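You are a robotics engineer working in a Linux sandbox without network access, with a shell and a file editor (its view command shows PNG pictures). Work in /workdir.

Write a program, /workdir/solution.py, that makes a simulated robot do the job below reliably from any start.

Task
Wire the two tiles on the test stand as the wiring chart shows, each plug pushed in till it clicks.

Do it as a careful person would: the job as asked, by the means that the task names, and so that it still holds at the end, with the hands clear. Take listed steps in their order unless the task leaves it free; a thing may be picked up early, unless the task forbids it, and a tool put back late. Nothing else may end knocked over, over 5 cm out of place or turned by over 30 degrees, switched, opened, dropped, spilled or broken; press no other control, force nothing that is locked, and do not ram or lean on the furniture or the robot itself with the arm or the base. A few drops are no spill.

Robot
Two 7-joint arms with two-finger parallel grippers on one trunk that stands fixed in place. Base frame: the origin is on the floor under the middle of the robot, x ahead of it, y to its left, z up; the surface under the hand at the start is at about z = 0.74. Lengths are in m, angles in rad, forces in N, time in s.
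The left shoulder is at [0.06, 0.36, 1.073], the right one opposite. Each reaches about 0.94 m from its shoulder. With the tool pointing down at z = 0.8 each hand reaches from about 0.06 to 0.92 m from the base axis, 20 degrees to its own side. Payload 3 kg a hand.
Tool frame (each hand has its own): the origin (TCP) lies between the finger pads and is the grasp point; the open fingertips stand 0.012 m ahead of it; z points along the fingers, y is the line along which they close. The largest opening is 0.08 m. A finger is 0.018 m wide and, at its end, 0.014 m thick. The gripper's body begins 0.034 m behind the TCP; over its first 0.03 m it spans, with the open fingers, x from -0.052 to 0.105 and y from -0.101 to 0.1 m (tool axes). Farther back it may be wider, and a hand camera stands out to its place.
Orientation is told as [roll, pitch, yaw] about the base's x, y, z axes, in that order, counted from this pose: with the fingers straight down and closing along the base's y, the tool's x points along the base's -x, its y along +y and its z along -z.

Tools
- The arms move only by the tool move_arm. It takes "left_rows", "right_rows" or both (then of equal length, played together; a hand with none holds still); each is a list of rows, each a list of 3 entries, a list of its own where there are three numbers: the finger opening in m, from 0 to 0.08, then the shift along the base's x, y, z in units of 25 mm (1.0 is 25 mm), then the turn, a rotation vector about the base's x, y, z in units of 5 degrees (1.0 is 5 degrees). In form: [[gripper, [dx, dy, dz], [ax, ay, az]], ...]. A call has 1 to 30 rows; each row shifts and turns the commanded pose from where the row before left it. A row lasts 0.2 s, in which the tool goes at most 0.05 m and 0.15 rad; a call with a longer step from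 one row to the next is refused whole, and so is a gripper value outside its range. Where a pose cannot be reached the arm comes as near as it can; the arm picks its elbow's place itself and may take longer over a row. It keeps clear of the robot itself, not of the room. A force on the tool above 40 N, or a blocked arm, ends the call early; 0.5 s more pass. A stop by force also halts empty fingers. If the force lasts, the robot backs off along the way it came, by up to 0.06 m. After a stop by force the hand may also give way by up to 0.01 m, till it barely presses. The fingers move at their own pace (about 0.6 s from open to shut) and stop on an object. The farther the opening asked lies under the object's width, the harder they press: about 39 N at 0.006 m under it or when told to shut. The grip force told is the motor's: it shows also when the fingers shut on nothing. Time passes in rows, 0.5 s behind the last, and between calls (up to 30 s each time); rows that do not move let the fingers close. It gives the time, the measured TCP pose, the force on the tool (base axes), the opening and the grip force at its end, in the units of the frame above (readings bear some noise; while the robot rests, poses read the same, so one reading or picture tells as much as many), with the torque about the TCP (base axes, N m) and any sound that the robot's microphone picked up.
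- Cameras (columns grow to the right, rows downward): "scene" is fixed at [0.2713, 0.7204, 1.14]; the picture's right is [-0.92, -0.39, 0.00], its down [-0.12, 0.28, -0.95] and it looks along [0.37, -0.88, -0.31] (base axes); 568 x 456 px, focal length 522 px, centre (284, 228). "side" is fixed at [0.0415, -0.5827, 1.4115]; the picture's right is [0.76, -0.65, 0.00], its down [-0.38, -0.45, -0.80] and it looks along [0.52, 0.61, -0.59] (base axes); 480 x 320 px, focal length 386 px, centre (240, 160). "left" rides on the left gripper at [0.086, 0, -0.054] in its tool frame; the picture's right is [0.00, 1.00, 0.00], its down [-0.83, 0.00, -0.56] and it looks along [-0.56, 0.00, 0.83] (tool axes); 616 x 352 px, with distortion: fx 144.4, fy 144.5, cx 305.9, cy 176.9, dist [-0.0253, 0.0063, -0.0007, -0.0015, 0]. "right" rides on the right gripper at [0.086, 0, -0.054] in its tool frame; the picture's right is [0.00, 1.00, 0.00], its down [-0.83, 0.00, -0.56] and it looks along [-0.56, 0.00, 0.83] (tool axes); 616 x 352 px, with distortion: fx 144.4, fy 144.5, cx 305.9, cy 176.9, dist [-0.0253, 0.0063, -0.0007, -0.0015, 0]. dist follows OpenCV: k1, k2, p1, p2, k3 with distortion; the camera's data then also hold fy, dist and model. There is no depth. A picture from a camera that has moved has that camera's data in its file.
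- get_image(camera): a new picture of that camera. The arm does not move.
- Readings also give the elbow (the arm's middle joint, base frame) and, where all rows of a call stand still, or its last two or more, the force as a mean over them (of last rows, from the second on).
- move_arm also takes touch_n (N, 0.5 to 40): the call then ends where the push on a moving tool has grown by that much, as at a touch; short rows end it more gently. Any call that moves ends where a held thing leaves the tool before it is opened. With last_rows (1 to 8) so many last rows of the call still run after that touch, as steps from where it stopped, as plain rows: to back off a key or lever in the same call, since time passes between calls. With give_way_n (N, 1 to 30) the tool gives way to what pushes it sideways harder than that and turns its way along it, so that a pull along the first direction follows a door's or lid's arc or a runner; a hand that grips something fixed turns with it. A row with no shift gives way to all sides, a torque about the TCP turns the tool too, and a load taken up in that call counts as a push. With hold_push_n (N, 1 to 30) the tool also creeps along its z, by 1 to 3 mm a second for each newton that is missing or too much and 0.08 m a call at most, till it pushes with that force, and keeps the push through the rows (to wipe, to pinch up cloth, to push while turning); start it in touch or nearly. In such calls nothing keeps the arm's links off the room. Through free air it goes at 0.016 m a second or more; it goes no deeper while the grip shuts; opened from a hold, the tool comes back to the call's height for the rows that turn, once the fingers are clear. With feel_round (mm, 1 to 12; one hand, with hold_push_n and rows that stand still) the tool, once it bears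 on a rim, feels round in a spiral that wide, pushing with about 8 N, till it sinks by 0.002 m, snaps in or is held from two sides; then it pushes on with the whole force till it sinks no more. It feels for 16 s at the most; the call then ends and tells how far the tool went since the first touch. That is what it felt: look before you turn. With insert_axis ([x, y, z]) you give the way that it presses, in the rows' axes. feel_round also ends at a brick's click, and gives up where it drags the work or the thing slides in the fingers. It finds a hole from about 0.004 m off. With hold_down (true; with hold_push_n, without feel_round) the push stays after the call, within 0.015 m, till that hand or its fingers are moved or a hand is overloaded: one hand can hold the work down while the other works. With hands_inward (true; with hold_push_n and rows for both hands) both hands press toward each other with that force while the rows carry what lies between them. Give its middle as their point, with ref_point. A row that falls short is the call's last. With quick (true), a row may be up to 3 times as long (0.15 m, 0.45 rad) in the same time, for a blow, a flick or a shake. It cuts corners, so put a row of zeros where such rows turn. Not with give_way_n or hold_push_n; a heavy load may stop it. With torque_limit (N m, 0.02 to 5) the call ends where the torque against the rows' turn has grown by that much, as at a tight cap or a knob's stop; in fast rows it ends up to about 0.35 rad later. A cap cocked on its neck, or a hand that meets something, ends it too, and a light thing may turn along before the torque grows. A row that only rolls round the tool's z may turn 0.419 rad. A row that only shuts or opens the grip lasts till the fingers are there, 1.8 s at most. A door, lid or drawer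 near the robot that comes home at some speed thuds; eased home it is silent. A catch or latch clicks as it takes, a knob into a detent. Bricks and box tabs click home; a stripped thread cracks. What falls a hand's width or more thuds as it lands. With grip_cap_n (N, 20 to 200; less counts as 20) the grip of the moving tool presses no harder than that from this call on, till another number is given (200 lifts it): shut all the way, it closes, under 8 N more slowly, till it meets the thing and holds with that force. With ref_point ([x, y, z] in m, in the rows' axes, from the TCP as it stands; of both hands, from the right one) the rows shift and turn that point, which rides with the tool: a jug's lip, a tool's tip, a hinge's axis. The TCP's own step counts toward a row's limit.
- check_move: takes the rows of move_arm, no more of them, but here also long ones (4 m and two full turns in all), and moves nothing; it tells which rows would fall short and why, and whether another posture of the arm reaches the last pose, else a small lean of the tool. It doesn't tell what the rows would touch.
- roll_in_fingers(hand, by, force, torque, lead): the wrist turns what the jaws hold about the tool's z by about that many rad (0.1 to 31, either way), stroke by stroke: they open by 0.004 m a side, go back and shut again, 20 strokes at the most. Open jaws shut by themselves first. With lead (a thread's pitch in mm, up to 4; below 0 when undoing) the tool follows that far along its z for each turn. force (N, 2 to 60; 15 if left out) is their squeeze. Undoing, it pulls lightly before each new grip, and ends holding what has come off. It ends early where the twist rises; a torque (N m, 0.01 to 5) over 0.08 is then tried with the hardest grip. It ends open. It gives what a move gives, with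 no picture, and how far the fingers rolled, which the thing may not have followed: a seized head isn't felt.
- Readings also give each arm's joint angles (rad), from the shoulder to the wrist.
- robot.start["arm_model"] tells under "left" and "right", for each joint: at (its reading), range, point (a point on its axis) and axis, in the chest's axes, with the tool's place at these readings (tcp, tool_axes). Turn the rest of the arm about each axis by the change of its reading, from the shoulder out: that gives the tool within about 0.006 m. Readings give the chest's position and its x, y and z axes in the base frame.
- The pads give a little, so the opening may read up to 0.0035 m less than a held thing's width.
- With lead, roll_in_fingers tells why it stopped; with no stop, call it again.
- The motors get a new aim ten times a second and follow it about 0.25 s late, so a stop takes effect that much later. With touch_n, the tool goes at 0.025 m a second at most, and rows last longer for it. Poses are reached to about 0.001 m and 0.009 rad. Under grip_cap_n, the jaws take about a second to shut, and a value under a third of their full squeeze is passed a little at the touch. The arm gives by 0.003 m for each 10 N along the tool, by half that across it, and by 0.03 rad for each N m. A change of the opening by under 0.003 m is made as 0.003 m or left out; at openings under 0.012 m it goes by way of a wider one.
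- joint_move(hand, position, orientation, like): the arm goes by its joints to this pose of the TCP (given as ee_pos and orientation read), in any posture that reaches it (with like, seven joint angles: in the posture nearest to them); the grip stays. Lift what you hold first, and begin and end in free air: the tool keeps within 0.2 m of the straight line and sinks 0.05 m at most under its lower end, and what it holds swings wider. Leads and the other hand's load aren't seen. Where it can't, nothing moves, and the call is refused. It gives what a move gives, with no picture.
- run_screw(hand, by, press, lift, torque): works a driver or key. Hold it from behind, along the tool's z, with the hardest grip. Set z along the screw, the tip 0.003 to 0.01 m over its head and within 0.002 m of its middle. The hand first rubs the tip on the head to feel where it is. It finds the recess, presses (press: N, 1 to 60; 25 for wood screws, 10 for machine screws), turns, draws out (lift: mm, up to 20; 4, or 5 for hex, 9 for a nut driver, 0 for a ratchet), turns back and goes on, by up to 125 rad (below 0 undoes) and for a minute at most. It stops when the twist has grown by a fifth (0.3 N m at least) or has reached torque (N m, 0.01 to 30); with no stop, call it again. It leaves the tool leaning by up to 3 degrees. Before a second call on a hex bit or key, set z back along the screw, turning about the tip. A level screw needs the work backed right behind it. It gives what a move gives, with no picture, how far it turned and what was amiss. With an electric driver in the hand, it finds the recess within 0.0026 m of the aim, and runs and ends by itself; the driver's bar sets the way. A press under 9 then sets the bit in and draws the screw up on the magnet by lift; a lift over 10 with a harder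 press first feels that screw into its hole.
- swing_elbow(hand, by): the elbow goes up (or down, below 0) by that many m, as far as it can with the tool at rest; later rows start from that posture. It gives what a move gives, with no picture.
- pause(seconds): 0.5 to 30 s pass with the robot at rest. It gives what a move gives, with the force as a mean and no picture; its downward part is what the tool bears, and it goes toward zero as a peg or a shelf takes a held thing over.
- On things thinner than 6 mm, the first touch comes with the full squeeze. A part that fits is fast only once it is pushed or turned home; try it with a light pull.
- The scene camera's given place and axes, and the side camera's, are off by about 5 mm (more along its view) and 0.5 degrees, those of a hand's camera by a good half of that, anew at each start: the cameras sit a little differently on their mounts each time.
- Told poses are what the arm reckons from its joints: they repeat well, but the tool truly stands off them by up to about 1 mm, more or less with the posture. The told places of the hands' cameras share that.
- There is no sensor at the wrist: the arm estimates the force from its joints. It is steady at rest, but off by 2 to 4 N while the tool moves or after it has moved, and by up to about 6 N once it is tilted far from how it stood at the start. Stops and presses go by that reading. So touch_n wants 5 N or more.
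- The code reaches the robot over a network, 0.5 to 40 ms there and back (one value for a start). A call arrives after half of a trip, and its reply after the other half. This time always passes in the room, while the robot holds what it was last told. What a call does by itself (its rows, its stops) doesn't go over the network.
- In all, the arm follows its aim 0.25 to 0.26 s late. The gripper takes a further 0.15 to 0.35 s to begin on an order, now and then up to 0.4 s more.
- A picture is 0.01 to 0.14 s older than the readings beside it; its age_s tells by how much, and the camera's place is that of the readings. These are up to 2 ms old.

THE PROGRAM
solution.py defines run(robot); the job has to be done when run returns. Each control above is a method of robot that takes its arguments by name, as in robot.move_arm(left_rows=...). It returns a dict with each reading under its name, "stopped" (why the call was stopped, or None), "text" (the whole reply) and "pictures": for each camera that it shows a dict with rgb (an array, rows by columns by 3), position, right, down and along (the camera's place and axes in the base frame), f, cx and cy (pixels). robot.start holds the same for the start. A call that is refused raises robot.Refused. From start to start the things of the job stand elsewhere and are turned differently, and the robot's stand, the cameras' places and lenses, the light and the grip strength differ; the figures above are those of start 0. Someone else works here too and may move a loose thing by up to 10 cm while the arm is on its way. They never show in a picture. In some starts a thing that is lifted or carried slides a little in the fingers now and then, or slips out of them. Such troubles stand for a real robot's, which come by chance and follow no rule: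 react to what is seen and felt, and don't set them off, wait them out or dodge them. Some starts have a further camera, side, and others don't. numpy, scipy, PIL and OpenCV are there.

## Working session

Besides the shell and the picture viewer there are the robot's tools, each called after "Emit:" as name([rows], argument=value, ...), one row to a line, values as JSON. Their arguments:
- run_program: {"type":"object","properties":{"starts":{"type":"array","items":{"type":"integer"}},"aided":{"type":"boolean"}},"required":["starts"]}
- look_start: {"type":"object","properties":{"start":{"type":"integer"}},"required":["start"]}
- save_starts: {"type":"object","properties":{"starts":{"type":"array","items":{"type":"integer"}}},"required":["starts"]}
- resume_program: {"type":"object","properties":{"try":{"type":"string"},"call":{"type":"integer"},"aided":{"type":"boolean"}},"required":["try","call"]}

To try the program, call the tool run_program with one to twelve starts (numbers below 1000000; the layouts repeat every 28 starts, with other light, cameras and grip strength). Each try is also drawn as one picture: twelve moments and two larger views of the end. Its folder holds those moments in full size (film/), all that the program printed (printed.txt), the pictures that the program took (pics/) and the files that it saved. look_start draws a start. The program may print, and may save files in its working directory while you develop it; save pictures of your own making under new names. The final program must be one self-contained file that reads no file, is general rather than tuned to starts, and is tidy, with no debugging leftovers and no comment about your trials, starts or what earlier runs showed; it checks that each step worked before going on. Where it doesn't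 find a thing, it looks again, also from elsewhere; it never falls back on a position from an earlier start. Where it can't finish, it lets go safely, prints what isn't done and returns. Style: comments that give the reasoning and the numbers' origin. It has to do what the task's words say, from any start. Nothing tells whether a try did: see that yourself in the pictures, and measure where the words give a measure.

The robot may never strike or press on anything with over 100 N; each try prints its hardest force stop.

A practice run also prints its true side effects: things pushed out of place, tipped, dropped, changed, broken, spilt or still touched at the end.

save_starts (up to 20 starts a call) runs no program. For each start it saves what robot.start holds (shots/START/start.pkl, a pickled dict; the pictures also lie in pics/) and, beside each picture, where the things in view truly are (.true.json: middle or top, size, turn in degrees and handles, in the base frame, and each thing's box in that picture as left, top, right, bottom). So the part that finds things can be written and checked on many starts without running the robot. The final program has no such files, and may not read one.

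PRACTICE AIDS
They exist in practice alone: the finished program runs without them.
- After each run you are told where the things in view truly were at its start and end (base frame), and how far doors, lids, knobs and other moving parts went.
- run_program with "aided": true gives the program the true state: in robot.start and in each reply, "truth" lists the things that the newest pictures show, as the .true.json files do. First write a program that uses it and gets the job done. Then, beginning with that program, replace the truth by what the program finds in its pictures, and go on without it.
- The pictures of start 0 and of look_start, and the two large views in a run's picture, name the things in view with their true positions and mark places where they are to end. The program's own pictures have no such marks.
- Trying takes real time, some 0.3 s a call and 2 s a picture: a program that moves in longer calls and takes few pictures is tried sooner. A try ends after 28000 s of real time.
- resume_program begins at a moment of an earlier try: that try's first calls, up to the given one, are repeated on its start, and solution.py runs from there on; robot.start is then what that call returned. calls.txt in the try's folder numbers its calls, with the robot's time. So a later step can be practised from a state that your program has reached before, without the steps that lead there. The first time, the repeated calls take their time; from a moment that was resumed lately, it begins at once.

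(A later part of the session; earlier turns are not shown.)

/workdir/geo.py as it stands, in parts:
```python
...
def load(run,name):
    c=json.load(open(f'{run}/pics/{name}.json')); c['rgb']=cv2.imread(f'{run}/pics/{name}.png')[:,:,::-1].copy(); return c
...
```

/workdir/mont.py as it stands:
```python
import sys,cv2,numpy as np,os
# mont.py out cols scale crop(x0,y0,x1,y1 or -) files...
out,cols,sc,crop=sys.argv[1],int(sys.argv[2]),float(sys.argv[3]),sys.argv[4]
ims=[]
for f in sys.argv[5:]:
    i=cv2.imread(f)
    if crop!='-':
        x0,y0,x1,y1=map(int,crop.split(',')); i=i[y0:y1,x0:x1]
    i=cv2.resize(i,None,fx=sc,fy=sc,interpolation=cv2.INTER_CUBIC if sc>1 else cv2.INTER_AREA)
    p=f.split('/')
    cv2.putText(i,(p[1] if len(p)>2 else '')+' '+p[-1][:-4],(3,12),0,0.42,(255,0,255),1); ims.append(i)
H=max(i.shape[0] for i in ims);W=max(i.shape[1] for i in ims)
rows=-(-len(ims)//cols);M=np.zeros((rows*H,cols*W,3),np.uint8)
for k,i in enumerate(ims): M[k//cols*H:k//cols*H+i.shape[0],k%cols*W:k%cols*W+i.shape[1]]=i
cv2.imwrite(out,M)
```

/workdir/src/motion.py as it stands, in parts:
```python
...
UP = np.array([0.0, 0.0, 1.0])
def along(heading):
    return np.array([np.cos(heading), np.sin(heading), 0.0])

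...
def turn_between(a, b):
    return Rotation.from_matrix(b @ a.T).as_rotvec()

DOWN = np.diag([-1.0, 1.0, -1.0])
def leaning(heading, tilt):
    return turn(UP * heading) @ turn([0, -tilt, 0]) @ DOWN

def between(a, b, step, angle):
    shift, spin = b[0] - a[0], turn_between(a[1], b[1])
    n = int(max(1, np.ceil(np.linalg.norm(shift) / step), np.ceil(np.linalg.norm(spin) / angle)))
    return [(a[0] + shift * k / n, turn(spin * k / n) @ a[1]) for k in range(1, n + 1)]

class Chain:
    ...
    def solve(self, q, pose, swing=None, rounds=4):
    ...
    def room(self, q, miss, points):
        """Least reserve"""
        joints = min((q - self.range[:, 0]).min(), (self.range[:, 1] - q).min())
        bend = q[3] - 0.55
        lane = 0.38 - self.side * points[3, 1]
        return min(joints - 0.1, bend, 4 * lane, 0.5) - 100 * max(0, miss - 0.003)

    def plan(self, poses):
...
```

```bash
cd /workdir; cat > src/hand0.py <<'EOF'

class Hand:
    def __init__(self, robot, readings, name):
        self.robot, self.readings, self.name = robot, readings, name
        self.chain = Chain(robot.start, name)
        self.side = self.chain.side
        self.opening = 0.08

    def read(self, what):
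        return np.array(self.readings[self.name + "_" + what])

    @property
    def pose(self):
        return self.read("ee_pos"), Rotation.from_euler("xyz", self.read("orientation")).as_matrix() @ DOWN

    def take(self, reply):
        self.readings.update(reply)
        return reply

    def play(self, steps, **options):
        rows = [[self.opening, (np.array(s) / 0.025).tolist(), (np.degrees(t) / 5).tolist()] for s, t in steps]
        for i in range(0, len(rows), 30):
            reply = self.take(self.robot.move_arm(**{self.name + "_rows": rows[i:i + 30]}, **options))
            if reply["stopped"]:
                break
        return reply

    def move(self, *poses, step=0.04, rest=0, **options):
        path = [self.pose]
        for pose in poses:
            path += between(path[-1], pose, step, 0.13)
        steps = [(b[0] - a[0], turn_between(a[1], b[1])) for a, b in zip(path, path[1:])]
        return self.play(steps + [(np.zeros(3), np.zeros(3))] * rest, **options)

    def shift(self, by, step=0.04, **options):
        p, R = self.pose
        return self.move((p + by, R), step=step, **options)

    def still(self, n=2, **options):
        return self.play([(np.zeros(3), np.zeros(3))] * n, **options)

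    def jump(self, pose, like):
        angles = Rotation.from_matrix(pose[1] @ DOWN).as_euler("xyz")
        return self.take(self.robot.joint_move(hand=self.name, position=pose[0].tolist(), orientation=angles.tolist(), like=like.tolist()))
EOF
cat > src/dev.py <<'EOF'

class Spy:
    """dev only: logs every call"""
    def __init__(s, r): s._r = r; s.start = r.start; s.Refused = r.Refused; s.log = [('start', {}, r.start)]; s.truth = r.start.get('truth')
    def __getattr__(s, n):
        def f(**k):
            out = getattr(s._r, n)(**k); s.log.append((n, k, out))
            if 'truth' in out: s.truth = out['truth']
            return out
        return f
    def tag(s, *a): s.log.append(('tag', a, None))
_run = run
def run(robot):
    np.set_printoptions(precision=4, suppress=True, linewidth=220)
    spy = Spy(robot)
    try: _run(spy)
    finally: pickle.dump(spy.log, open('log.pkl', 'wb'))
EOF
cat > src/exp1.py <<'EOF'

rad = np.radians
def run(robot):
    rd = dict(robot.start); L, Rr = Hand(robot, rd, 'left'), Hand(robot, rd, 'right'); T = rad(23)
    def goto(h, *poses):
        sc, q = h.chain.plan(list(poses) + [poses[-1]]); r = h.jump(poses[0], q)
        print(' jump', h.name, round(sc, 2), r['time_s'], r['stopped'], 'dq', h.read('joint angles') - q, 'dp', (h.pose[0] - poses[0][0]) * 1e3)
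    park = lambda h: goto(h, (np.array([0.45, 0.34 * h.side, 1.08]), leaning(0, 0)))
    def look():
        goto(L, (np.array([0.5, 0.05, 0.98]), leaning(0, rad(10)))); tr = robot.get_image(camera='left')['truth']
        st = [t for t in tr if 'stand' in t['name']][0]; print('stand', st['centre'], st['yaw'], st.get('tilt'))
        sy = rad(st['yaw'] + 90); n = along(sy); return tr, sy, n, along(sy - np.pi / 2), np.array(st['centre']) - n * 0.042
    park(Rr)
    for name, u in (('data', -0.222), ('power', -0.16)):
        tr, sy, n, r, face = look()
        t = max([t for t in tr if t['name'] == name + ' plug'], key=lambda t: t['centre'][1])
        y = rad(t['yaw'] + 90); p = np.array(t['centre']) + [0, 0, 0.0085] - along(y) * 0.003; tgt = face + r * u + [0, 0, 0.0095]
        Rp, Rs = leaning(y, T), leaning(sy, T); h = L
        goto(h, (p + UP * 0.12, Rp), (p, Rp), (p + UP * 0.08, Rp), (tgt - n * 0.04, Rs))
        h.opening = 0.028; h.move((p + UP * 0.03, Rp)); h.move((p, Rp), step=0.01)
        for k in range(4):
            print('  land', (h.pose[0] - p) * 1e3, turn_between(Rp, h.pose[1]) * 1e3); h.move((p, Rp), rest=k % 2 * 2)
        h.opening = 0; h.still(1); gz = h.pose[0][2]; print(name, h.read('width'), gz); tgt[2] = 0.802 + gz - 0.747
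        h.move((p + UP * 0.08, Rp), (tgt - n * 0.045 + UP * 0.02, Rs), (tgt - n * 0.034, Rs), step=0.02)
        o = Rr; hp = face + r * (u + 0.22) + n * 0.012; hp[2] = 0.862 + 0.016; Rh = leaning(sy + rad(25), rad(35))
        goto(o, (hp + UP * 0.1 - along(sy + rad(25)) * 0.05, Rh), (hp, Rh)); o.opening = 0
        o.move((hp + UP * 0.012, Rh)); o.still(3); print('  holder F0', o.read('force'))
        rr = o.still(5, hold_push_n=25, hold_down=True, insert_axis=[0, 0, -1]); print('  hold', rr['time_s'], o.pose[0] - hp, o.read('force'), rr['text'].split('chest axes')[1][60:])
        robot.get_image(camera='scene'); robot.get_image(camera='left'); robot.get_image(camera='right')
        for du, dz in [(0, 0), (1, 0), (-1, 0), (2, 0), (-2, 0), (3, 0), (-3, 0), (0, 1), (0, -1), (0, 2), (0, -2), (0, 3), (0, -3)]:
            a = tgt - n * 0.032 + r * du * 1e-3 + UP * dz * 1e-3
            h.move((a, Rs)); h.move((a, Rs)); h.still(2); f0 = h.read('force'); e = h.pose[0] - tgt; out = '  %+d %+d at %.1f %.1f:' % (du, dz, e @ r * 1e3, e[2] * 1e3)
            for k in range(4):
                rr = h.play([(n * 0.0025, np.zeros(3))]); e = h.pose[0] - tgt; f = h.read('force') - f0
                out += ' | d%.1f u%.1f z%.1f F%.0f,%.0f,%.0f%s' % (-e @ n * 1e3, e @ r * 1e3, e[2] * 1e3, -f @ n, f @ r, f[2], rr.get('heard', ''))
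                if -f @ n > 12: break
            print(out); h.play([(-n * 0.0025 * (k + 1), np.zeros(3))])
        a = tgt - n * 0.032; h.move((a, Rs)); h.move((a, Rs)); h.still(2); f0 = h.read('force'); sn = 0
        for k in range(14):
            rr = h.play([(n * 0.002, np.zeros(3))]); e = h.pose[0] - tgt; f = h.read('force') - f0
            print('   d%.1f u%.1f z%.1f F%.0f,%.0f,%.0f%s' % (-e @ n * 1e3, e @ r * 1e3, e[2] * 1e3, -f @ n, f @ r, f[2], rr.get('heard', '')), o.read('force'), (o.pose[0] - hp) * 1e3, rr['stopped'])
            sn += 'heard' in rr or sn > 0
            if sn > 1 or -f @ n > 36 or rr['stopped']: break
        h.play([(n * (f @ n) * 0.00018, np.zeros(3))]); print('  relieved', h.read('force') - f0)
        h.opening = 0.026; h.still(1); print('  open', h.read('force') - f0); h.shift(UP * 0.06 - n * 0.02)
        o.shift(UP * 0.06); print('  holder off', o.pose[0] - hp, o.read('force')); park(o)
    look()
EOF
cat src/motion.py src/hand0.py src/exp1.py src/dev.py > solution.py
```

```text
(no output)
```

Emit:
run_program(starts=[2], aided=true)

```text
start 2: the program crashed; ended at 18 s after 13 calls; force stops 0; side effects: test lead a is still touched; picture: runs/009_start2/film.png
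truly, at the start (base frame, m): power lead middle [0.432, 0.231, 0.743]; power plug middle [0.49, 0.32, 0.747], turned -60.0 degrees; power plug middle [0.538, 0.237, 0.747], turned -60.0 degrees; data lead middle [0.474, 0.104, 0.743]; data plug middle [0.571, 0.15, 0.747], turned -91.0 degrees; data plug middle [0.57, 0.054, 0.747], turned -91.0 degrees; data lead middle [0.4, 0.02, 0.744]; data plug middle [0.496, 0.07, 0.747], turned -89.0 degrees; data plug middle [0.497, -0.026, 0.747], turned -89.0 degrees; power lead middle [0.592, -0.31, 0.743]; power plug middle [0.68, -0.252, 0.747], turned -83.0 degrees; power plug middle [0.691, -0.347, 0.747], turned -83.0 degrees; tile test stand middle [0.68, 0.042, 0.801], turned -85.0 degrees; wiring chart middle [0.87, 0.039, 0.898], turned -91.0 degrees
truly, at the end (base frame, m): power lead middle [0.432, 0.231, 0.743]; power plug middle [0.49, 0.32, 0.747], turned -60.0 degrees; power plug middle [0.538, 0.237, 0.747], turned -60.0 degrees; data lead middle [0.496, 0.16, 0.762]; data plug middle [0.588, 0.257, 0.802], turned -84.0 degrees; data plug middle [0.57, 0.053, 0.747], turned -102.0 degrees; data lead middle [0.404, 0.026, 0.743]; data plug middle [0.499, 0.101, 0.747], turned -76.0 degrees; data plug middle [0.497, -0.026, 0.747], turned -89.0 degrees; power lead middle [0.592, -0.31, 0.743]; power plug middle [0.68, -0.252, 0.747], turned -83.0 degrees; power plug middle [0.691, -0.347, 0.747], turned -83.0 degrees; thumb nut middle [0.54, 0.468, 0.747], turned -90.0 degrees; tile test stand middle [0.68, 0.042, 0.801], turned -85.0 degrees; thumb nut middle [0.47, 0.468, 0.747], turned -90.0 degrees; buzzer middle [0.54, 0.53, 0.753], turned -90.0 degrees
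 jump right 0.36 2.0 None dq [ 0.0037 -0.0012 -0.0023  0.0005  0.0016  0.0027 -0.0028] dp [-0.6  0.2 -0.2]
 jump left 0.45 5.8 None dq [-0.0046 -0.0145  0.005   0.0021 -0.0232 -0.0063  0.0145] dp [ 0.1  0.2 -0.5]
stand [0.68, 0.042, 0.801] -85.0 0
 jump left 0.42 7.8 None dq [ 0.0117  0.0151 -0.0154 -0.0024  0.016   0.0177 -0.0082] dp [0.1995 0.2476 0.    ]
  land [-0.0005 -0.0524  0.4   ] [ 0.0253  1.4255 -0.5467]
  land [-0.2005  0.3476  0.3   ] [ 4.4755 -6.6569  0.4221]
  land [-0.2005  0.2476  0.3   ] [ 0.0253  1.4255 -0.5467]
  land [ 0.0995 -0.5524  0.1   ] [-1.816   1.4581 -1.3269]
data 0.0152 0.7557
Traceback (most recent call last):
  File "solution.py", line 198, in run
    try: _run(spy)
         ~~~~^^^^^
  File "solution.py", line 161, in run
    goto(o, (hp + UP * 0.1 - along(sy + rad(25)) * 0.05, Rh), (hp, Rh)); o.opening = 0
    ~~~~^^^^^^^^^^^^^^^^^^^^^^^^^^^^^^^^^^^^^^^^^^^^^^^^^^^^^^^^^^^^^^^
  File "solution.py", line 141, in goto
    sc, q = h.chain.plan(list(poses) + [poses[-1]]); r = h.jump(poses[0], q)
                                                         ~~~~~~^^^^^^^^^^^^^
  File "solution.py", line 135, in jump
    return self.take(self.robot.joint_move(hand=self.name, position=pose[0].tolist(), orientation=angles.tolist(), like=like.tolist()))
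                     ~~~~~~~~~~~~~~~~~~~~~^^^^^^^^^^^^^^^^^^^^^^^^^^^^^^^^^^^^^^^^^^^^^^^^^^^^^^^^^^^^^^^^^^^^^^^^^^^^^^^^^^^^^^^^^^^^
  File "solution.py", line 189, in f
    out = getattr(s._r, n)(**k); s.log.append((n, k, out))
Refused: it found no way there; nothing moved
```

```bash
cd /workdir; cat runs/009_start2/calls.txt | cut -c1-200; cat > src/exp2.py <<'EOF'

rad = np.radians
def run(robot):
    rd = dict(robot.start); 
    if 'arm_model' not in rd: print('no arm model', list(rd))
    L, o = Hand(robot, rd, 'left'), Hand(robot, rd, 'right')
    sy = rad(5); n = along(sy); r = along(sy - np.pi / 2); face = np.array([0.68, 0.042, 0.801]) - n * 0.042; u = -0.222
    print(L.pose[0], L.read('joint angles'), o.pose[0], o.read('joint angles'))
    for du in (0.18, 0.22, 0.26):
      for yaw, tl in ((0, 20), (25, 20), (25, 35), (45, 35), (70, 25), (90, 15)):
        hp = face + r * (u + du) + n * 0.012; hp[2] = 0.862 + 0.016; Rh = leaning(sy + rad(yaw), rad(tl))
        path = [o.pose, (hp + UP * 0.1 - along(sy + rad(yaw)) * 0.05, Rh), (hp, Rh)]
        rows = [[0, ((b[0] - a[0]) / 0.025).tolist(), (np.degrees(turn_between(a[1], b[1])) / 5).tolist()] for a, b in zip(path, path[1:])]
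        print(du, yaw, tl, robot.check_move(right_rows=rows)['text'])
EOF
cat src/motion.py src/hand0.py src/exp2.py src/dev.py > solution.py
```

```text
1 2.0 s joint_move
2 5.8 s joint_move
3 5.8 s get_image
4 7.8 s joint_move
5 9.0 s move_arm
6 10.1 s move_arm
7 10.8 s move_arm
8 11.9 s move_arm
9 12.8 s move_arm
10 13.9 s move_arm
11 15.0 s move_arm
12 17.9 s move_arm
```

Emit:
resume_program(try="009_start2", call=12, aided=true)

```text
start 2: the program ran to its end; ended at 18 s after 18 calls; force stops 0; side effects: test lead a is still touched; picture: runs/010_start2/film.png
truly, at the start (base frame, m): power lead middle [0.432, 0.231, 0.743]; power plug middle [0.49, 0.32, 0.747], turned -60.0 degrees; power plug middle [0.538, 0.237, 0.747], turned -60.0 degrees; data lead middle [0.474, 0.104, 0.743]; data plug middle [0.571, 0.15, 0.747], turned -91.0 degrees; data plug middle [0.57, 0.054, 0.747], turned -91.0 degrees; data lead middle [0.4, 0.02, 0.744]; data plug middle [0.496, 0.07, 0.747], turned -89.0 degrees; data plug middle [0.497, -0.026, 0.747], turned -89.0 degrees; power lead middle [0.592, -0.31, 0.743]; power plug middle [0.68, -0.252, 0.747], turned -83.0 degrees; power plug middle [0.691, -0.347, 0.747], turned -83.0 degrees; tile test stand middle [0.68, 0.042, 0.801], turned -85.0 degrees; wiring chart middle [0.87, 0.039, 0.898], turned -91.0 degrees
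truly, at the end (base frame, m): power lead middle [0.432, 0.231, 0.743]; power plug middle [0.49, 0.32, 0.747], turned -60.0 degrees; power plug middle [0.538, 0.237, 0.747], turned -60.0 degrees; data lead middle [0.496, 0.16, 0.762]; data plug middle [0.588, 0.257, 0.802], turned -84.0 degrees; data plug middle [0.57, 0.053, 0.747], turned -102.0 degrees; data lead middle [0.404, 0.026, 0.743]; data plug middle [0.499, 0.101, 0.747], turned -76.0 degrees; data plug middle [0.497, -0.026, 0.747], turned -89.0 degrees; power lead middle [0.592, -0.31, 0.743]; power plug middle [0.68, -0.252, 0.747], turned -83.0 degrees; power plug middle [0.691, -0.347, 0.747], turned -83.0 degrees; thumb nut middle [0.54, 0.468, 0.747], turned -90.0 degrees; tile test stand middle [0.68, 0.042, 0.801], turned -85.0 degrees; thumb nut middle [0.47, 0.468, 0.747], turned -90.0 degrees; buzzer middle [0.54, 0.53, 0.753], turned -90.0 degrees
[0.5852 0.257  0.81  ] [ 1.307  0.782 -0.902  2.283  1.648  0.309 -0.838] [ 0.4498 -0.34    1.0801] [-0.525 -0.569  0.522  2.531  0.304  1.136 -0.206]
0.18 0 20 right hand would fall short: row 1, 2 (row 1: the arm would meet the other arm; short by 0.089 m and 0.07 rad; no clear posture reaches the last pose from here; it does with the tool turned by [0.157, 0.192, 0.07] rad about the base axes)
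0.18 25 20 right hand would fall short: row 1, 2 (row 1: the arm would meet the other arm; short by 0.065 m and 0.087 rad; no clear posture reaches the last pose from here; it does with the tool turned by [0.052, 0.244, 0.07] rad about the base axes)
0.18 25 35 right hand would fall short: row 1, 2 (row 1: the arm would meet the other arm; short by 0.067 m and 0.122 rad; no clear posture reaches the last pose from here; it does with the tool turned by [0.087, 0.471, 0.209] rad about the base axes)
0.18 45 35 right hand would fall short: row 1, 2 (row 1: the arm would meet the other arm; short by 0.024 m and 0.052 rad; no clear posture reaches the last pose from here; it does with the tool turned by [0.14, 0.157, 0.157] rad about the base axes)
0.18 70 25 every row is in reach
0.18 90 15 every row is in reach
0.22 0 20 right hand would fall short: row 1, 2 (row 1: the arm would meet the other arm; short by 0.038 m and 0.035 rad; another posture of the arm reaches the last pose)
0.22 25 20 right hand would fall short: row 1, 2 (row 1: the arm would meet the other arm; short by 0.013 m and 0.017 rad; no clear posture reaches the last pose from here; it does with the tool turned by [-0.209, -0.122, -0.087] rad about the base axes)
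0.22 25 35 right hand would fall short: row 1, 2 (row 1: the arm would meet the other arm; short by 0.015 m and 0.035 rad; no clear posture reaches the last pose from here; it does with the tool turned by [0.035, 0.244, 0.105] rad about the base axes)
0.22 45 35 every row is in reach
0.22 70 25 every row is in reach
0.22 90 15 every row is in reach
0.26 0 20 every row is in reach
0.26 25 20 every row is in reach
0.26 25 35 every row is in reach
0.26 45 35 every row is in reach
0.26 70 25 every row is in reach
0.26 90 15 every row is in reach
```

```bash
cd /workdir; cat > t_kin2.py <<'EOF'
import sys,time; sys.path.insert(0,'src')
exec(open('src/motion.py').read())
np.set_printoptions(precision=3,suppress=True,linewidth=200)
L=pickle.load(open('runs/009_start2/log.pkl','rb')); st=L[0][2]
c=Chain(st,'left'); q=None; rad=np.radians
for n,k,r in L:
    if r and 'left_ee_pos' in r:
        pose=(np.array(r['left_ee_pos']),Rotation.from_euler('xyz',r['left_orientation']).as_matrix()@DOWN)
        pq=None
        if q is not None and n=='move_arm':
            pq=q
            for p in between(prev,pose,0.02,0.1): pq=c.solve(pq,p)[0]
        q=np.array(r['left_joint angles']); prev=pose
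        print(n,pose[0],q,r['left_elbow'],'pred',pq)
for p in ([0.64,0,0.877],[0.64,-0.1,0.877],[0.82,0.0,0.877],[0.82,-0.06,0.877],[0.82,0.3,0.877]):
    p=np.array(p)
    for tl in (20,30,40):
        print(' hold',p,tl,np.array([c.plan([(p+UP*0.05,leaning(rad(-hd),rad(tl))),(p,leaning(rad(-hd),rad(tl)))])[0] for hd in (45,55,65,75,90)]))
EOF
python t_kin2.py; ls runs/010_start2/film; python mont.py v/m.png 2 1.3 - $(ls runs/010_start2/film/*.png | tail -2)
```

```text
start [0.507 0.206 1.126] [ 0.175 -0.265  0.145  2.215  0.042  1.19   0.298] [0.0541, 0.3491, 1.399] pred None
joint_move [0.507 0.206 1.126] [ 0.175 -0.265  0.145  2.215  0.042  1.19   0.298] [0.0541, 0.3491, 1.399] pred None
joint_move [0.5  0.05 0.98] [ 2.094  0.34  -1.471  2.314  0.372  0.682  0.375] [0.0739, 0.2208, 1.368] pred None
joint_move [0.568 0.15  0.875] [ 1.649  0.702 -1.1    2.33   1.278  0.361 -0.452] [0.115, 0.122, 1.2899] pred None
move_arm [0.568 0.149 0.785] [ 1.429  0.852 -0.824  2.206  1.616  0.279 -0.7  ] [0.1588, 0.0969, 1.239] pred [ 1.431  0.853 -0.825  2.206  1.617  0.282 -0.702]
move_arm [0.568 0.15  0.756] [ 1.396  0.929 -0.784  2.155  1.728  0.288 -0.773] [0.1671, 0.0863, 1.2149] pred [ 1.386  0.921 -0.772  2.154  1.723  0.278 -0.777]
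move_arm [0.568 0.15  0.756] [ 1.4    0.932 -0.782  2.155  1.74   0.279 -0.782] [0.1663, 0.0851, 1.214] pred [ 1.4    0.933 -0.783  2.154  1.741  0.28  -0.782]
move_arm [0.568 0.15  0.756] [ 1.396  0.929 -0.782  2.155  1.728  0.288 -0.773] [0.1671, 0.0859, 1.2162] pred [ 1.396  0.929 -0.782  2.155  1.729  0.288 -0.776]
move_arm [0.568 0.149 0.756] [ 1.395  0.929 -0.782  2.154  1.724  0.288 -0.771] [0.1679, 0.086, 1.2149] pred [ 1.395  0.929 -0.782  2.153  1.731  0.289 -0.777]
move_arm [0.568 0.15  0.756] [ 1.395  0.929 -0.782  2.155  1.73   0.288 -0.775] [0.1682, 0.0869, 1.215] pred [ 1.394  0.929 -0.782  2.154  1.732  0.289 -0.78 ]
move_arm [0.568 0.15  0.756] [ 1.395  0.929 -0.782  2.154  1.73   0.288 -0.777] [0.1682, 0.0869, 1.215] pred [ 1.394  0.929 -0.782  2.154  1.731  0.289 -0.776]
move_arm [0.585 0.257 0.81 ] [ 1.307  0.782 -0.902  2.283  1.648  0.309 -0.838] [0.1901, 0.1271, 1.2609] pred [ 1.334  0.808 -0.929  2.282  1.661  0.336 -0.834]
 hold [0.64  0.    0.877] 20 [0.5 0.5 0.5 0.5 0.5]
 hold [0.64  0.    0.877] 30 [0.5   0.5   0.5   0.5   0.497]
 hold [0.64  0.    0.877] 40 [0.5   0.5   0.5   0.5   0.477]
 hold [ 0.64  -0.1    0.877] 20 [0.5 0.5 0.5 0.5 0.5]
 hold [ 0.64  -0.1    0.877] 30 [0.5 0.5 0.5 0.5 0.5]
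 hold [ 0.64  -0.1    0.877] 40 [0.475 0.5   0.5   0.5   0.5  ]
 hold [0.82  0.    0.877] 20 [ 0.471  0.419  0.337  0.205 -0.865]
 hold [0.82  0.    0.877] 30 [0.5   0.5   0.5   0.42  0.085]
 hold [0.82  0.    0.877] 40 [0.5   0.5   0.5   0.5   0.237]
 hold [ 0.82  -0.06   0.877] 20 [ 0.033 -0.228 -0.767 -1.632 -3.354]
 hold [ 0.82  -0.06   0.877] 30 [ 0.44   0.375  0.265  0.021 -1.869]
 hold [ 0.82  -0.06   0.877] 40 [ 0.5    0.5    0.431  0.305 -1.247]
 hold [0.82  0.3   0.877] 20 [0.45  0.45  0.45  0.45  0.282]
 hold [0.82  0.3   0.877] 30 [0.45  0.45  0.45  0.437 0.261]
 hold [0.82  0.3   0.877] 40 [0.45  0.45  0.419 0.391 0.223]
00_0s.png
01_0s.png
02_6s.png
03_6s.png
04_6s.png
05_11s.png
06_11s.png
07_18s.png
08_18s.png
09_18s.png
10_18s.png
11_18s.png
```

View /workdir/runs/009_start2/film.png

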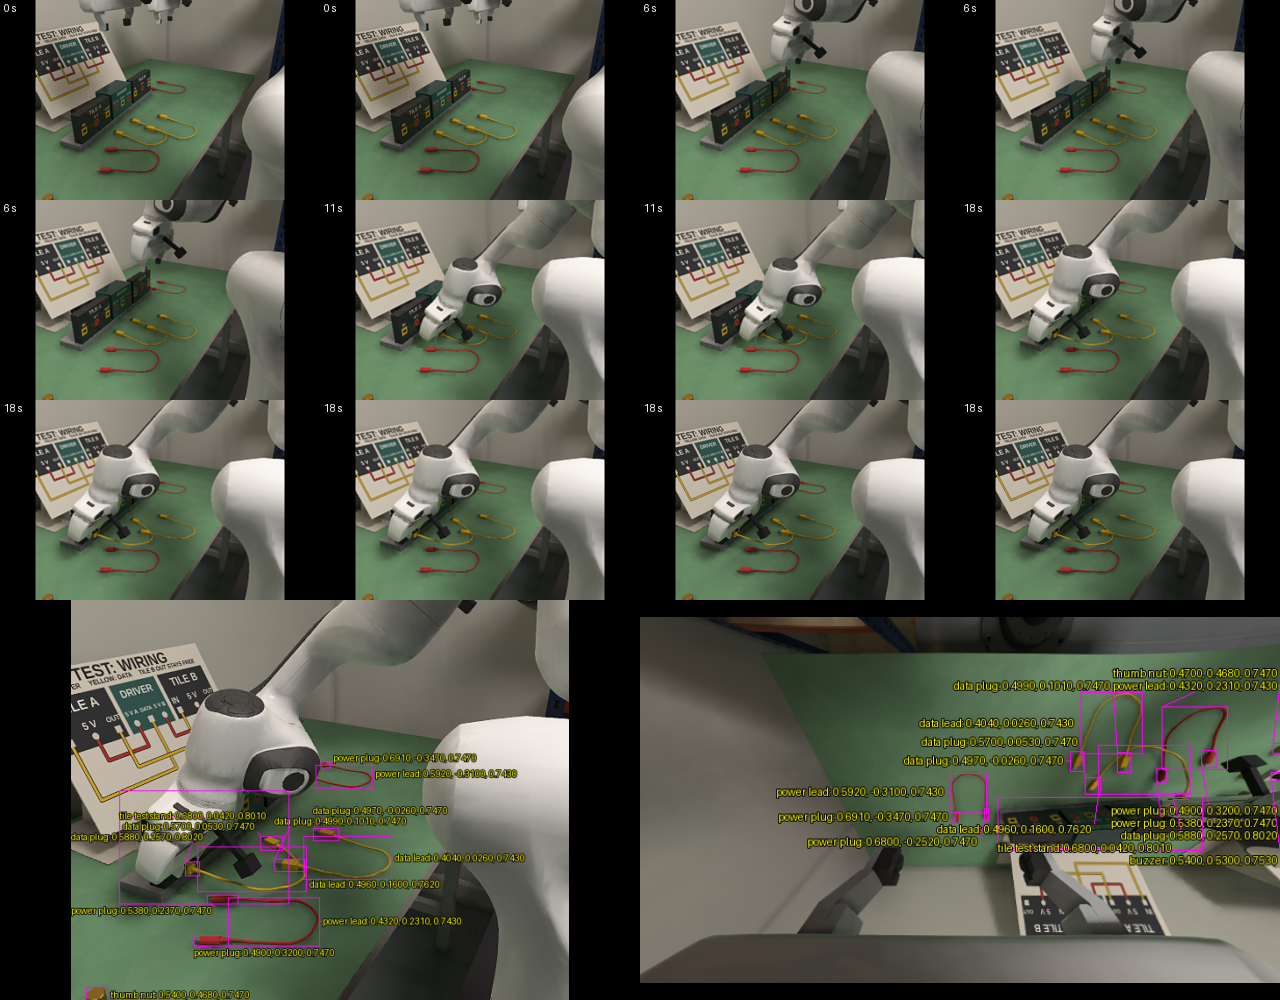

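```bash
cd /workdir; python - <<'EOF'
s=open('src/motion.py').read()
s=s.replace("lane = 0.38 - self.side * points[3, 1]\n        return min(joints - 0.1, bend, 4 * lane, 0.5)","lane = 0.40 - max(self.side * points[3, 1], self.side * points[3:5, 1].mean())\n        return min(joints - 0.1, bend, 4 * lane, 0.15)")
open('src/motion.py','w').write(s)
s=open('src/exp1.py').read()
s=s.replace("sy + rad(25)","sy + rad(60)").replace("rad(35))","rad(30))")
open('src/exp1.py','w').write(s)
EOF
cat src/motion.py src/hand0.py src/exp1.py src/dev.py > solution.py
```

```text
(no output)
```

Emit:
run_program(starts=[2], aided=true)

```text
start 2: the program ran to its end; ended at 231 s after 280 calls; force stops 0; side effects: none; picture: runs/011_start2/film.png
truly, at the start (base frame, m): power lead middle [0.432, 0.231, 0.743]; power plug middle [0.49, 0.32, 0.747], turned -60.0 degrees; power plug middle [0.538, 0.237, 0.747], turned -60.0 degrees; data lead middle [0.474, 0.104, 0.743]; data plug middle [0.571, 0.15, 0.747], turned -91.0 degrees; data plug middle [0.57, 0.054, 0.747], turned -91.0 degrees; data lead middle [0.4, 0.02, 0.744]; data plug middle [0.496, 0.07, 0.747], turned -89.0 degrees; data plug middle [0.497, -0.026, 0.747], turned -89.0 degrees; power lead middle [0.592, -0.31, 0.743]; power plug middle [0.68, -0.252, 0.747], turned -83.0 degrees; power plug middle [0.691, -0.347, 0.747], turned -83.0 degrees; tile test stand middle [0.68, 0.042, 0.801], turned -85.0 degrees; wiring chart middle [0.87, 0.039, 0.898], turned -91.0 degrees
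truly, at the end (base frame, m): power lead middle [0.498, 0.178, 0.776]; power plug middle [0.609, 0.196, 0.802], turned -85.0 degrees; power plug middle [0.545, 0.228, 0.747], turned -33.0 degrees; data lead middle [0.505, 0.16, 0.763]; data plug middle [0.605, 0.257, 0.802], turned -82.0 degrees; data plug middle [0.57, 0.053, 0.747], turned -103.0 degrees; data lead middle [0.404, 0.026, 0.743]; data plug middle [0.499, 0.101, 0.747], turned -76.0 degrees; data plug middle [0.497, -0.026, 0.747], turned -89.0 degrees; power lead middle [0.592, -0.31, 0.743]; power plug middle [0.68, -0.252, 0.747], turned -83.0 degrees; power plug middle [0.691, -0.347, 0.747], turned -83.0 degrees; tile test stand middle [0.68, 0.042, 0.801], turned -85.0 degrees; wiring chart middle [0.87, 0.039, 0.898], turned -91.0 degrees
u-1.0 z0.3 F-4,-0,-0 | d25.6 u-0.6 z-0.2 F0,-1,0 | d24.0 u-0.5 z-0.2 F3,-1,-1
  +2 +0 at 2.0 0.3: | d29.1 u2.2 z-0.7 F0,0,-2 | d26.6 u1.6 z0.0 F-2,0,1 | d25.3 u-0.3 z-0.9 F4,-3,-0 | d24.4 u-0.2 z-0.8 F7,-4,2
  -2 +0 at -1.9 0.4: | d29.4 u-2.0 z-0.4 F0,-0,1 | d27.2 u-1.6 z0.4 F-2,-2,-0 | d25.5 u-0.6 z-0.7 F2,-0,-1 | d24.3 u-0.4 z-0.6 F7,1,-2
  +3 +0 at 2.6 0.0: | d29.8 u2.8 z-0.6 F-2,1,-1 | d27.4 u2.5 z-0.3 F1,0,-1 | d26.8 u2.8 z-0.1 F5,1,1 | d26.7 u2.8 z0.0 F11,0,3
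  -3 +0 at -3.2 0.1: | d29.9 u-3.0 z0.6 F-0,-0,2 | d27.0 u-3.4 z0.2 F-0,0,2 | d25.5 u-1.0 z-0.1 F2,4,-2 | d24.1 u-0.8 z0.0 F3,2,1
  +0 +1 at -0.3 1.0: | d29.1 u-0.8 z1.0 F-1,1,0 | d27.3 u-0.5 z1.4 F0,1,2 | d25.4 u-0.8 z0.3 F1,0,1 | d24.0 u-0.6 z0.3 F4,-1,2
  +0 -1 at 0.4 -0.5: | d29.9 u0.2 z-1.3 F0,0,-1 | d27.5 u0.4 z-0.5 F-0,-2,-2 | d25.1 u-0.1 z-0.6 F4,-0,3 | d23.9 u-0.1 z-0.6 F9,-3,3
  +0 +2 at 0.6 1.2: | d30.6 u0.6 z1.7 F1,0,1 | d27.1 u0.2 z1.8 F2,-0,2 | d25.5 u0.1 z0.8 F4,-0,-0 | d24.2 u-0.1 z0.6 F6,0,-2
  +0 -2 at -0.5 -2.1: | d29.0 u0.4 z-2.7 F0,-0,-1 | d27.2 u0.2 z-2.0 F0,-1,0 | d26.0 u0.7 z-1.4 F5,0,1 | d25.8 u0.6 z-1.1 F10,-0,3
  +0 +3 at 0.5 2.8: | d29.8 u0.8 z3.4 F2,0,4 | d27.6 u1.1 z3.0 F2,-1,2 | d25.7 u0.6 z2.1 F7,-0,1 | d24.3 u0.3 z0.9 F8,0,-3
  +0 -3 at 0.3 -2.7: | d29.7 u0.3 z-1.9 F1,-1,-1 | d27.8 u0.1 z-2.4 F0,-1,-2 | d26.0 u0.7 z-2.0 F8,-2,2 | d26.0 u0.7 z-1.9 F14,-3,3
   d29.7 u0.4 z-0.8 F-0,1,-1 [-8.2 -1.6 25.6] [-0.4435  0.4864 -0.4   ] None
   d28.1 u0.5 z-0.3 F0,-0,-1 [-9.1 -2.  26.5] [-0.4435  0.4864 -0.4   ] None
   d26.2 u-0.1 z0.3 F1,-3,1 [-8.3 -1.5 25.9] [-0.4435  0.4864 -0.4   ] None
   d24.7 u-0.3 z0.3 F1,-2,1 [-8.5 -1.8 26. ] [-0.4435  0.4864 -0.4   ] None
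   d23.7 u-0.2 z0.4 F6,-1,3 [-8.1 -1.6 25.8] [-0.4435  0.4864 -0.4   ] None
   d22.6 u-0.1 z0.5 F7,-3,3 [-8.1 -1.6 26. ] [-0.4435  0.4864 -0.4   ] None
   d22.1 u-0.2 z0.4 F11,-2,2 [-7.7 -1.4 25.6] [-0.4435  0.4864 -0.4   ] None
   d20.8 u-0.3 z0.6 F16,1,5 [-7.4 -1.5 25.4] [-0.4435  0.4864 -0.4   ] None
   d17.2 u-0.2 z0.5 F10,-2,4snap [-8.  -1.3 25.7] [-0.4435  0.4864 -0.4   ] None
   d17.1 u-0.3 z0.5 F15,-3,4 [-7.2 -1.2 25.1] [-0.4435  0.4864 -0.4   ] None
  relieved [-8.5  0.9  3. ]
  open [ 1.2 -0.1 -0.6]
  holder off [-0.0007 -0.0003  0.0456] [ 0.2 -0.3  0.1]
 jump right 0.14 229.1 None dq [ 0.0008  0.002  -0.002  -0.0025  0.0021  0.0058  0.0008] dp [ 0.  -0.2  0.2]
 jump left 0.15 230.8 None dq [ 0.0272  0.0017 -0.0261 -0.0026  0.0011 -0.0013  0.0034] dp [ 0.1 -0.6 -0.4]
stand [0.68, 0.042, 0.801] -85.0 0
```

```bash
cd /workdir; head -62 runs/011_start2/printed.txt; python mont.py v/m.png 2 1.2 - $(ls runs/011_start2/pics/*.png | sed -n '6,8p;11p')
```

```text
 jump right 0.14 1.7 None dq [ 0.0028  0.001  -0.003  -0.0015 -0.0019  0.0018  0.0008] dp [-0.2 -0.4  0.3]
 jump left 0.15 3.3 None dq [-0.1248  0.0017  0.1259 -0.0026 -0.0059  0.0057  0.0084] dp [ 0.  -0.2 -0.4]
stand [0.68, 0.042, 0.801] -85.0 0
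 jump left 0.12 5.0 None dq [ 0.003  -0.0033 -0.0022  0.0005 -0.005   0.0057  0.0057] dp [-0.4005 -0.0524  0.1   ]
  land [-0.3005  0.0476  0.6   ] [-0.8968  1.4409  1.0632]
  land [-0.5005  0.2476  0.    ] [ 0.82   -4.5932 -8.1539]
  land [ 0.4995 -0.5524 -0.3   ] [ 1.7578 -4.6062  0.239 ]
  land [0.1995 0.5476 0.    ] [-1.8175  1.4563  0.6731]
data 0.0152 0.7554
 jump right 0.15 17.4 None dq [-0.0391 -0.0012  0.0424  0.0038 -0.0243 -0.0093  0.0201] dp [-0.1089  0.5377  0.4   ]
  holder F0 [ 1.  -0.5  1.9]
  hold 21.6 [ 0.0004 -0.0007 -0.0002] [-7.8 -3.5 23.7] , 1.0]]
  +0 +0 at -0.1 0.3: | d29.7 u0.0 z-0.2 F0,-2,1 | d28.7 u-0.2 z-0.2 F3,-2,0 | d27.2 u-0.2 z0.0 F7,-2,1 | d24.7 u-0.4 z-0.1 F7,-3,-1
  +1 +0 at 1.1 -0.5: | d30.0 u1.0 z-0.2 F3,-2,0 | d28.3 u0.2 z-0.2 F6,-3,2 | d26.7 u-0.0 z0.1 F9,-4,2 | d24.3 u-0.1 z-0.2 F8,-4,2
  -1 +0 at -0.8 0.2: | d29.6 u-0.8 z-0.6 F4,-1,-2 | d28.3 u-0.7 z-0.1 F6,-3,-2 | d27.2 u-0.6 z-0.2 F9,-1,-2 | d24.1 u-0.3 z-0.1 F8,-1,-1
  +2 +0 at 2.9 -0.4: | d30.8 u3.1 z-0.1 F6,2,0 | d30.7 u3.1 z-0.1 F12,0,0 | d30.7 u3.0 z-0.1 F19,-0,4
  -2 +0 at -1.8 -0.3: | d30.0 u-1.4 z-0.2 F3,2,0 | d28.4 u-0.9 z-0.2 F6,2,-2 | d27.2 u-0.7 z-0.3 F9,2,2 | d24.2 u-0.6 z-0.1 F8,4,2
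  +3 +0 at 3.1 0.0: | d30.6 u2.8 z0.3 F3,-1,1 | d30.6 u3.0 z0.1 F13,2,3
  -3 +0 at -3.3 0.2: | d31.0 u-3.0 z0.4 F4,2,2 | d30.9 u-2.8 z0.1 F11,2,4 | d30.9 u-2.8 z0.1 F17,1,4
  +0 +1 at 0.4 1.1: | d29.2 u0.0 z-0.5 F-0,4,0 | d28.1 u0.0 z-0.4 F3,1,1 | d26.6 u0.2 z-0.2 F8,1,2 | d23.8 u-0.1 z-0.4 F6,1,2
  +0 -1 at 0.2 -1.0: | d29.7 u-0.3 z-0.7 F-0,2,-0 | d28.0 u-0.2 z-0.4 F3,0,1 | d26.5 u-0.1 z-0.4 F8,-0,3 | d24.1 u-0.2 z-0.2 F7,0,1
  +0 +2 at 0.4 2.0: | d30.1 u0.7 z2.2 F1,-1,0 | d28.1 u-0.2 z0.6 F2,-1,-6 | d26.8 u-0.0 z0.6 F7,-2,-2 | d24.2 u-0.0 z0.5 F5,-0,-2
  +0 -2 at -0.2 -2.3: | d29.7 u-0.3 z-1.9 F2,1,-2 | d29.6 u-0.3 z-1.7 F8,0,1 | d26.9 u-0.3 z-0.8 F9,-0,5 | d24.0 u-0.2 z-0.8 F8,-1,3
  +0 +3 at 0.0 3.7: | d30.5 u0.2 z2.9 F-1,1,-2 | d30.5 u0.1 z3.2 F6,1,-2 | d30.5 u0.1 z3.2 F16,2,0
  +0 -3 at 0.8 -3.0: | d29.2 u0.2 z-2.5 F-0,1,-1 | d28.1 u-0.1 z-1.4 F0,1,-4 | d26.8 u0.1 z-1.7 F9,-2,4 | d24.5 u-0.1 z-2.3 F9,-2,3
   d29.9 u-0.7 z0.1 F-1,2,-2 [-8.6 -3.6 26.1] [ 0.5602 -0.6777 -0.2   ] None
   d28.6 u-0.5 z-0.6 F4,2,-1 [-7.9 -3.3 25.6] [ 0.5602 -0.6777 -0.2   ] None
   d27.2 u-0.6 z-1.6 F3,3,-3 [-8.  -3.  25.8] [ 0.5602 -0.6777 -0.2   ] None
   d26.3 u-0.5 z-1.7 F7,2,-2 [-7.5 -2.8 25.4] [ 0.5602 -0.6777 -0.2   ] None
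   d23.7 u-0.5 z-1.5 F7,2,-2 [-7.3 -2.7 25.3] [ 0.5602 -0.6777 -0.2   ] None
   d23.2 u-0.6 z-1.5 F10,4,-2 [-7.4 -2.7 25.3] [ 0.5602 -0.6777 -0.2   ] None
   d22.9 u-0.4 z-1.6 F15,4,0 [-7.1 -2.6 25.2] [ 0.5602 -0.6777 -0.2   ] None
   d21.7 u-0.4 z-1.5 F17,2,1 [-6.7 -2.5 24.8] [ 0.5602 -0.6777 -0.2   ] None
   d21.3 u-0.7 z-1.4 F19,2,1 [-6.7 -2.6 24.7] [ 0.5602 -0.6777 -0.2   ] None
   d18.7 u-0.5 z-1.6 F18,-0,-3 [-6.8 -2.6 25. ] [ 0.5602 -0.6777 -0.2   ] None
   d17.5 u-0.7 z-1.3 F21,1,0snap [-6.6 -2.4 24.9] [ 0.5602 -0.6777 -0.2   ] None
   d17.1 u-0.6 z-1.3 F26,1,1 [-6.1 -2.3 24.6] [ 0.5602 -0.6777 -0.2   ] None
  relieved [-13.1  -2.8  -1.6]
  open [ 1.7 -1.5 -0.7]
  holder off [ 0.0001 -0.0005  0.0457] [-0.3 -0.4  0.1]
 jump right 0.14 113.4 None dq [-0.0202 -0.003   0.017   0.0005  0.0101 -0.0012 -0.0112] dp [-0.5  0.1  0.5]
 jump left 0.15 115.0 None dq [ 0.0222  0.0017 -0.0231 -0.0006  0.0021  0.0007 -0.0036] dp [ 0.2  0.2 -0.2]
stand [0.68, 0.042, 0.801] -85.0 0
 jump left 0.08 117.9 None dq [-0.0013  0.001  -0.0029  0.0003 -0.0308 -0.0005  0.0216] dp [ 0.3981  0.     -0.4   ]
  land [-0.0019 -0.2     1.3   ] [-0.7106  1.236  -3.5988]
  land [-0.2019 -0.2     0.    ] [-0.7106  1.236  -3.5988]
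  land [-0.1019  0.8     0.1   ] [-0.7162  1.2328  5.4012]
  land [ 0.4981 -0.6    -0.1   ] [ 0.1948 -4.0152 -0.3835]
power 0.0124 0.7554
 jump right 0.15 131.8 None dq [-0.0265 -0.0003  0.0265 -0.0002 -0.0096 -0.0021  0.0058] dp [0.3874 0.1017 0.4   ]
  holder F0 [-1.  -1.2  0.2]
  hold 135.5 [-0.0005  0.0005 -0.0004] [-8.4 -2.  24. ] 
  +0 +0 at -0.3 -0.2: | d29.1 u-0.7 z-0.7 F-0,0,1 | d26.6 u-0.3 z0.2 F3,1,1 | d25.1 u-0.4 z0.4 F5,-0,2 | d23.6 u-0.2 z0.5 F7,2,2
  +1 +0 at 1.1 0.0: | d30.8 u1.1 z-0.7 F1,-1,-1 | d27.5 u0.9 z-0.7 F1,-2,0 | d25.9 u0.1 z-0.5 F3,-6,3 | d24.4 u0.2 z-0.3 F7,-6,3
  -1 +0 at -1.5 0.4: | d29.0 u-1.0 z0.0 F-1,-0,-1 | d27.1 u-1.0 z0.3 F-4,-0,-0 | d25.6 u-0.6 z-0.2 F0,-1,0 | d24.0 u-0.5 z-0.2 F3,-1,-1
  +2 +0 at 2.0 0.3: | d29.1 u2.2 z-0.7 F0,0,-2 | d26.6 u1.6 z0.0 F-2,0,1 | d25.3 u-0.3 z-0.9 F4,-3,-0 | d24.4 u-0.2 z-0.8 F7,-4,2
  -2 +0 at -1.9 0.4: | d29.4 u-2.0 z-0.4 F0,-0,1 | d27.2 u-1.6 z0.4 F-2,-2,-0 | d25.5 u-0.6 z-0.7 F2,-0,-1 | d24.3 u-0.4 z-0.6 F7,1,-2
  +3 +0 at 2.6 0.0: | d29.8 u2.8 z-0.6 F-2,1,-1 | d27.4 u2.5 z-0.3 F1,0,-1 | d26.8 u2.8 z-0.1 F5,1,1 | d26.7 u2.8 z0.0 F11,0,3
  -3 +0 at -3.2 0.1: | d29.9 u-3.0 z0.6 F-0,-0,2 | d27.0 u-3.4 z0.2 F-0,0,2 | d25.5 u-1.0 z-0.1 F2,4,-2 | d24.1 u-0.8 z0.0 F3,2,1
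  +0 +1 at -0.3 1.0: | d29.1 u-0.8 z1.0 F-1,1,0 | d27.3 u-0.5 z1.4 F0,1,2 | d25.4 u-0.8 z0.3 F1,0,1 | d24.0 u-0.6 z0.3 F4,-1,2
  +0 -1 at 0.4 -0.5: | d29.9 u0.2 z-1.3 F0,0,-1 | d27.5 u0.4 z-0.5 F-0,-2,-2 | d25.1 u-0.1 z-0.6 F4,-0,3 | d23.9 u-0.1 z-0.6 F9,-3,3
  +0 +2 at 0.6 1.2: | d30.6 u0.6 z1.7 F1,0,1 | d27.1 u0.2 z1.8 F2,-0,2 | d25.5 u0.1 z0.8 F4,-0,-0 | d24.2 u-0.1 z0.6 F6,0,-2
```

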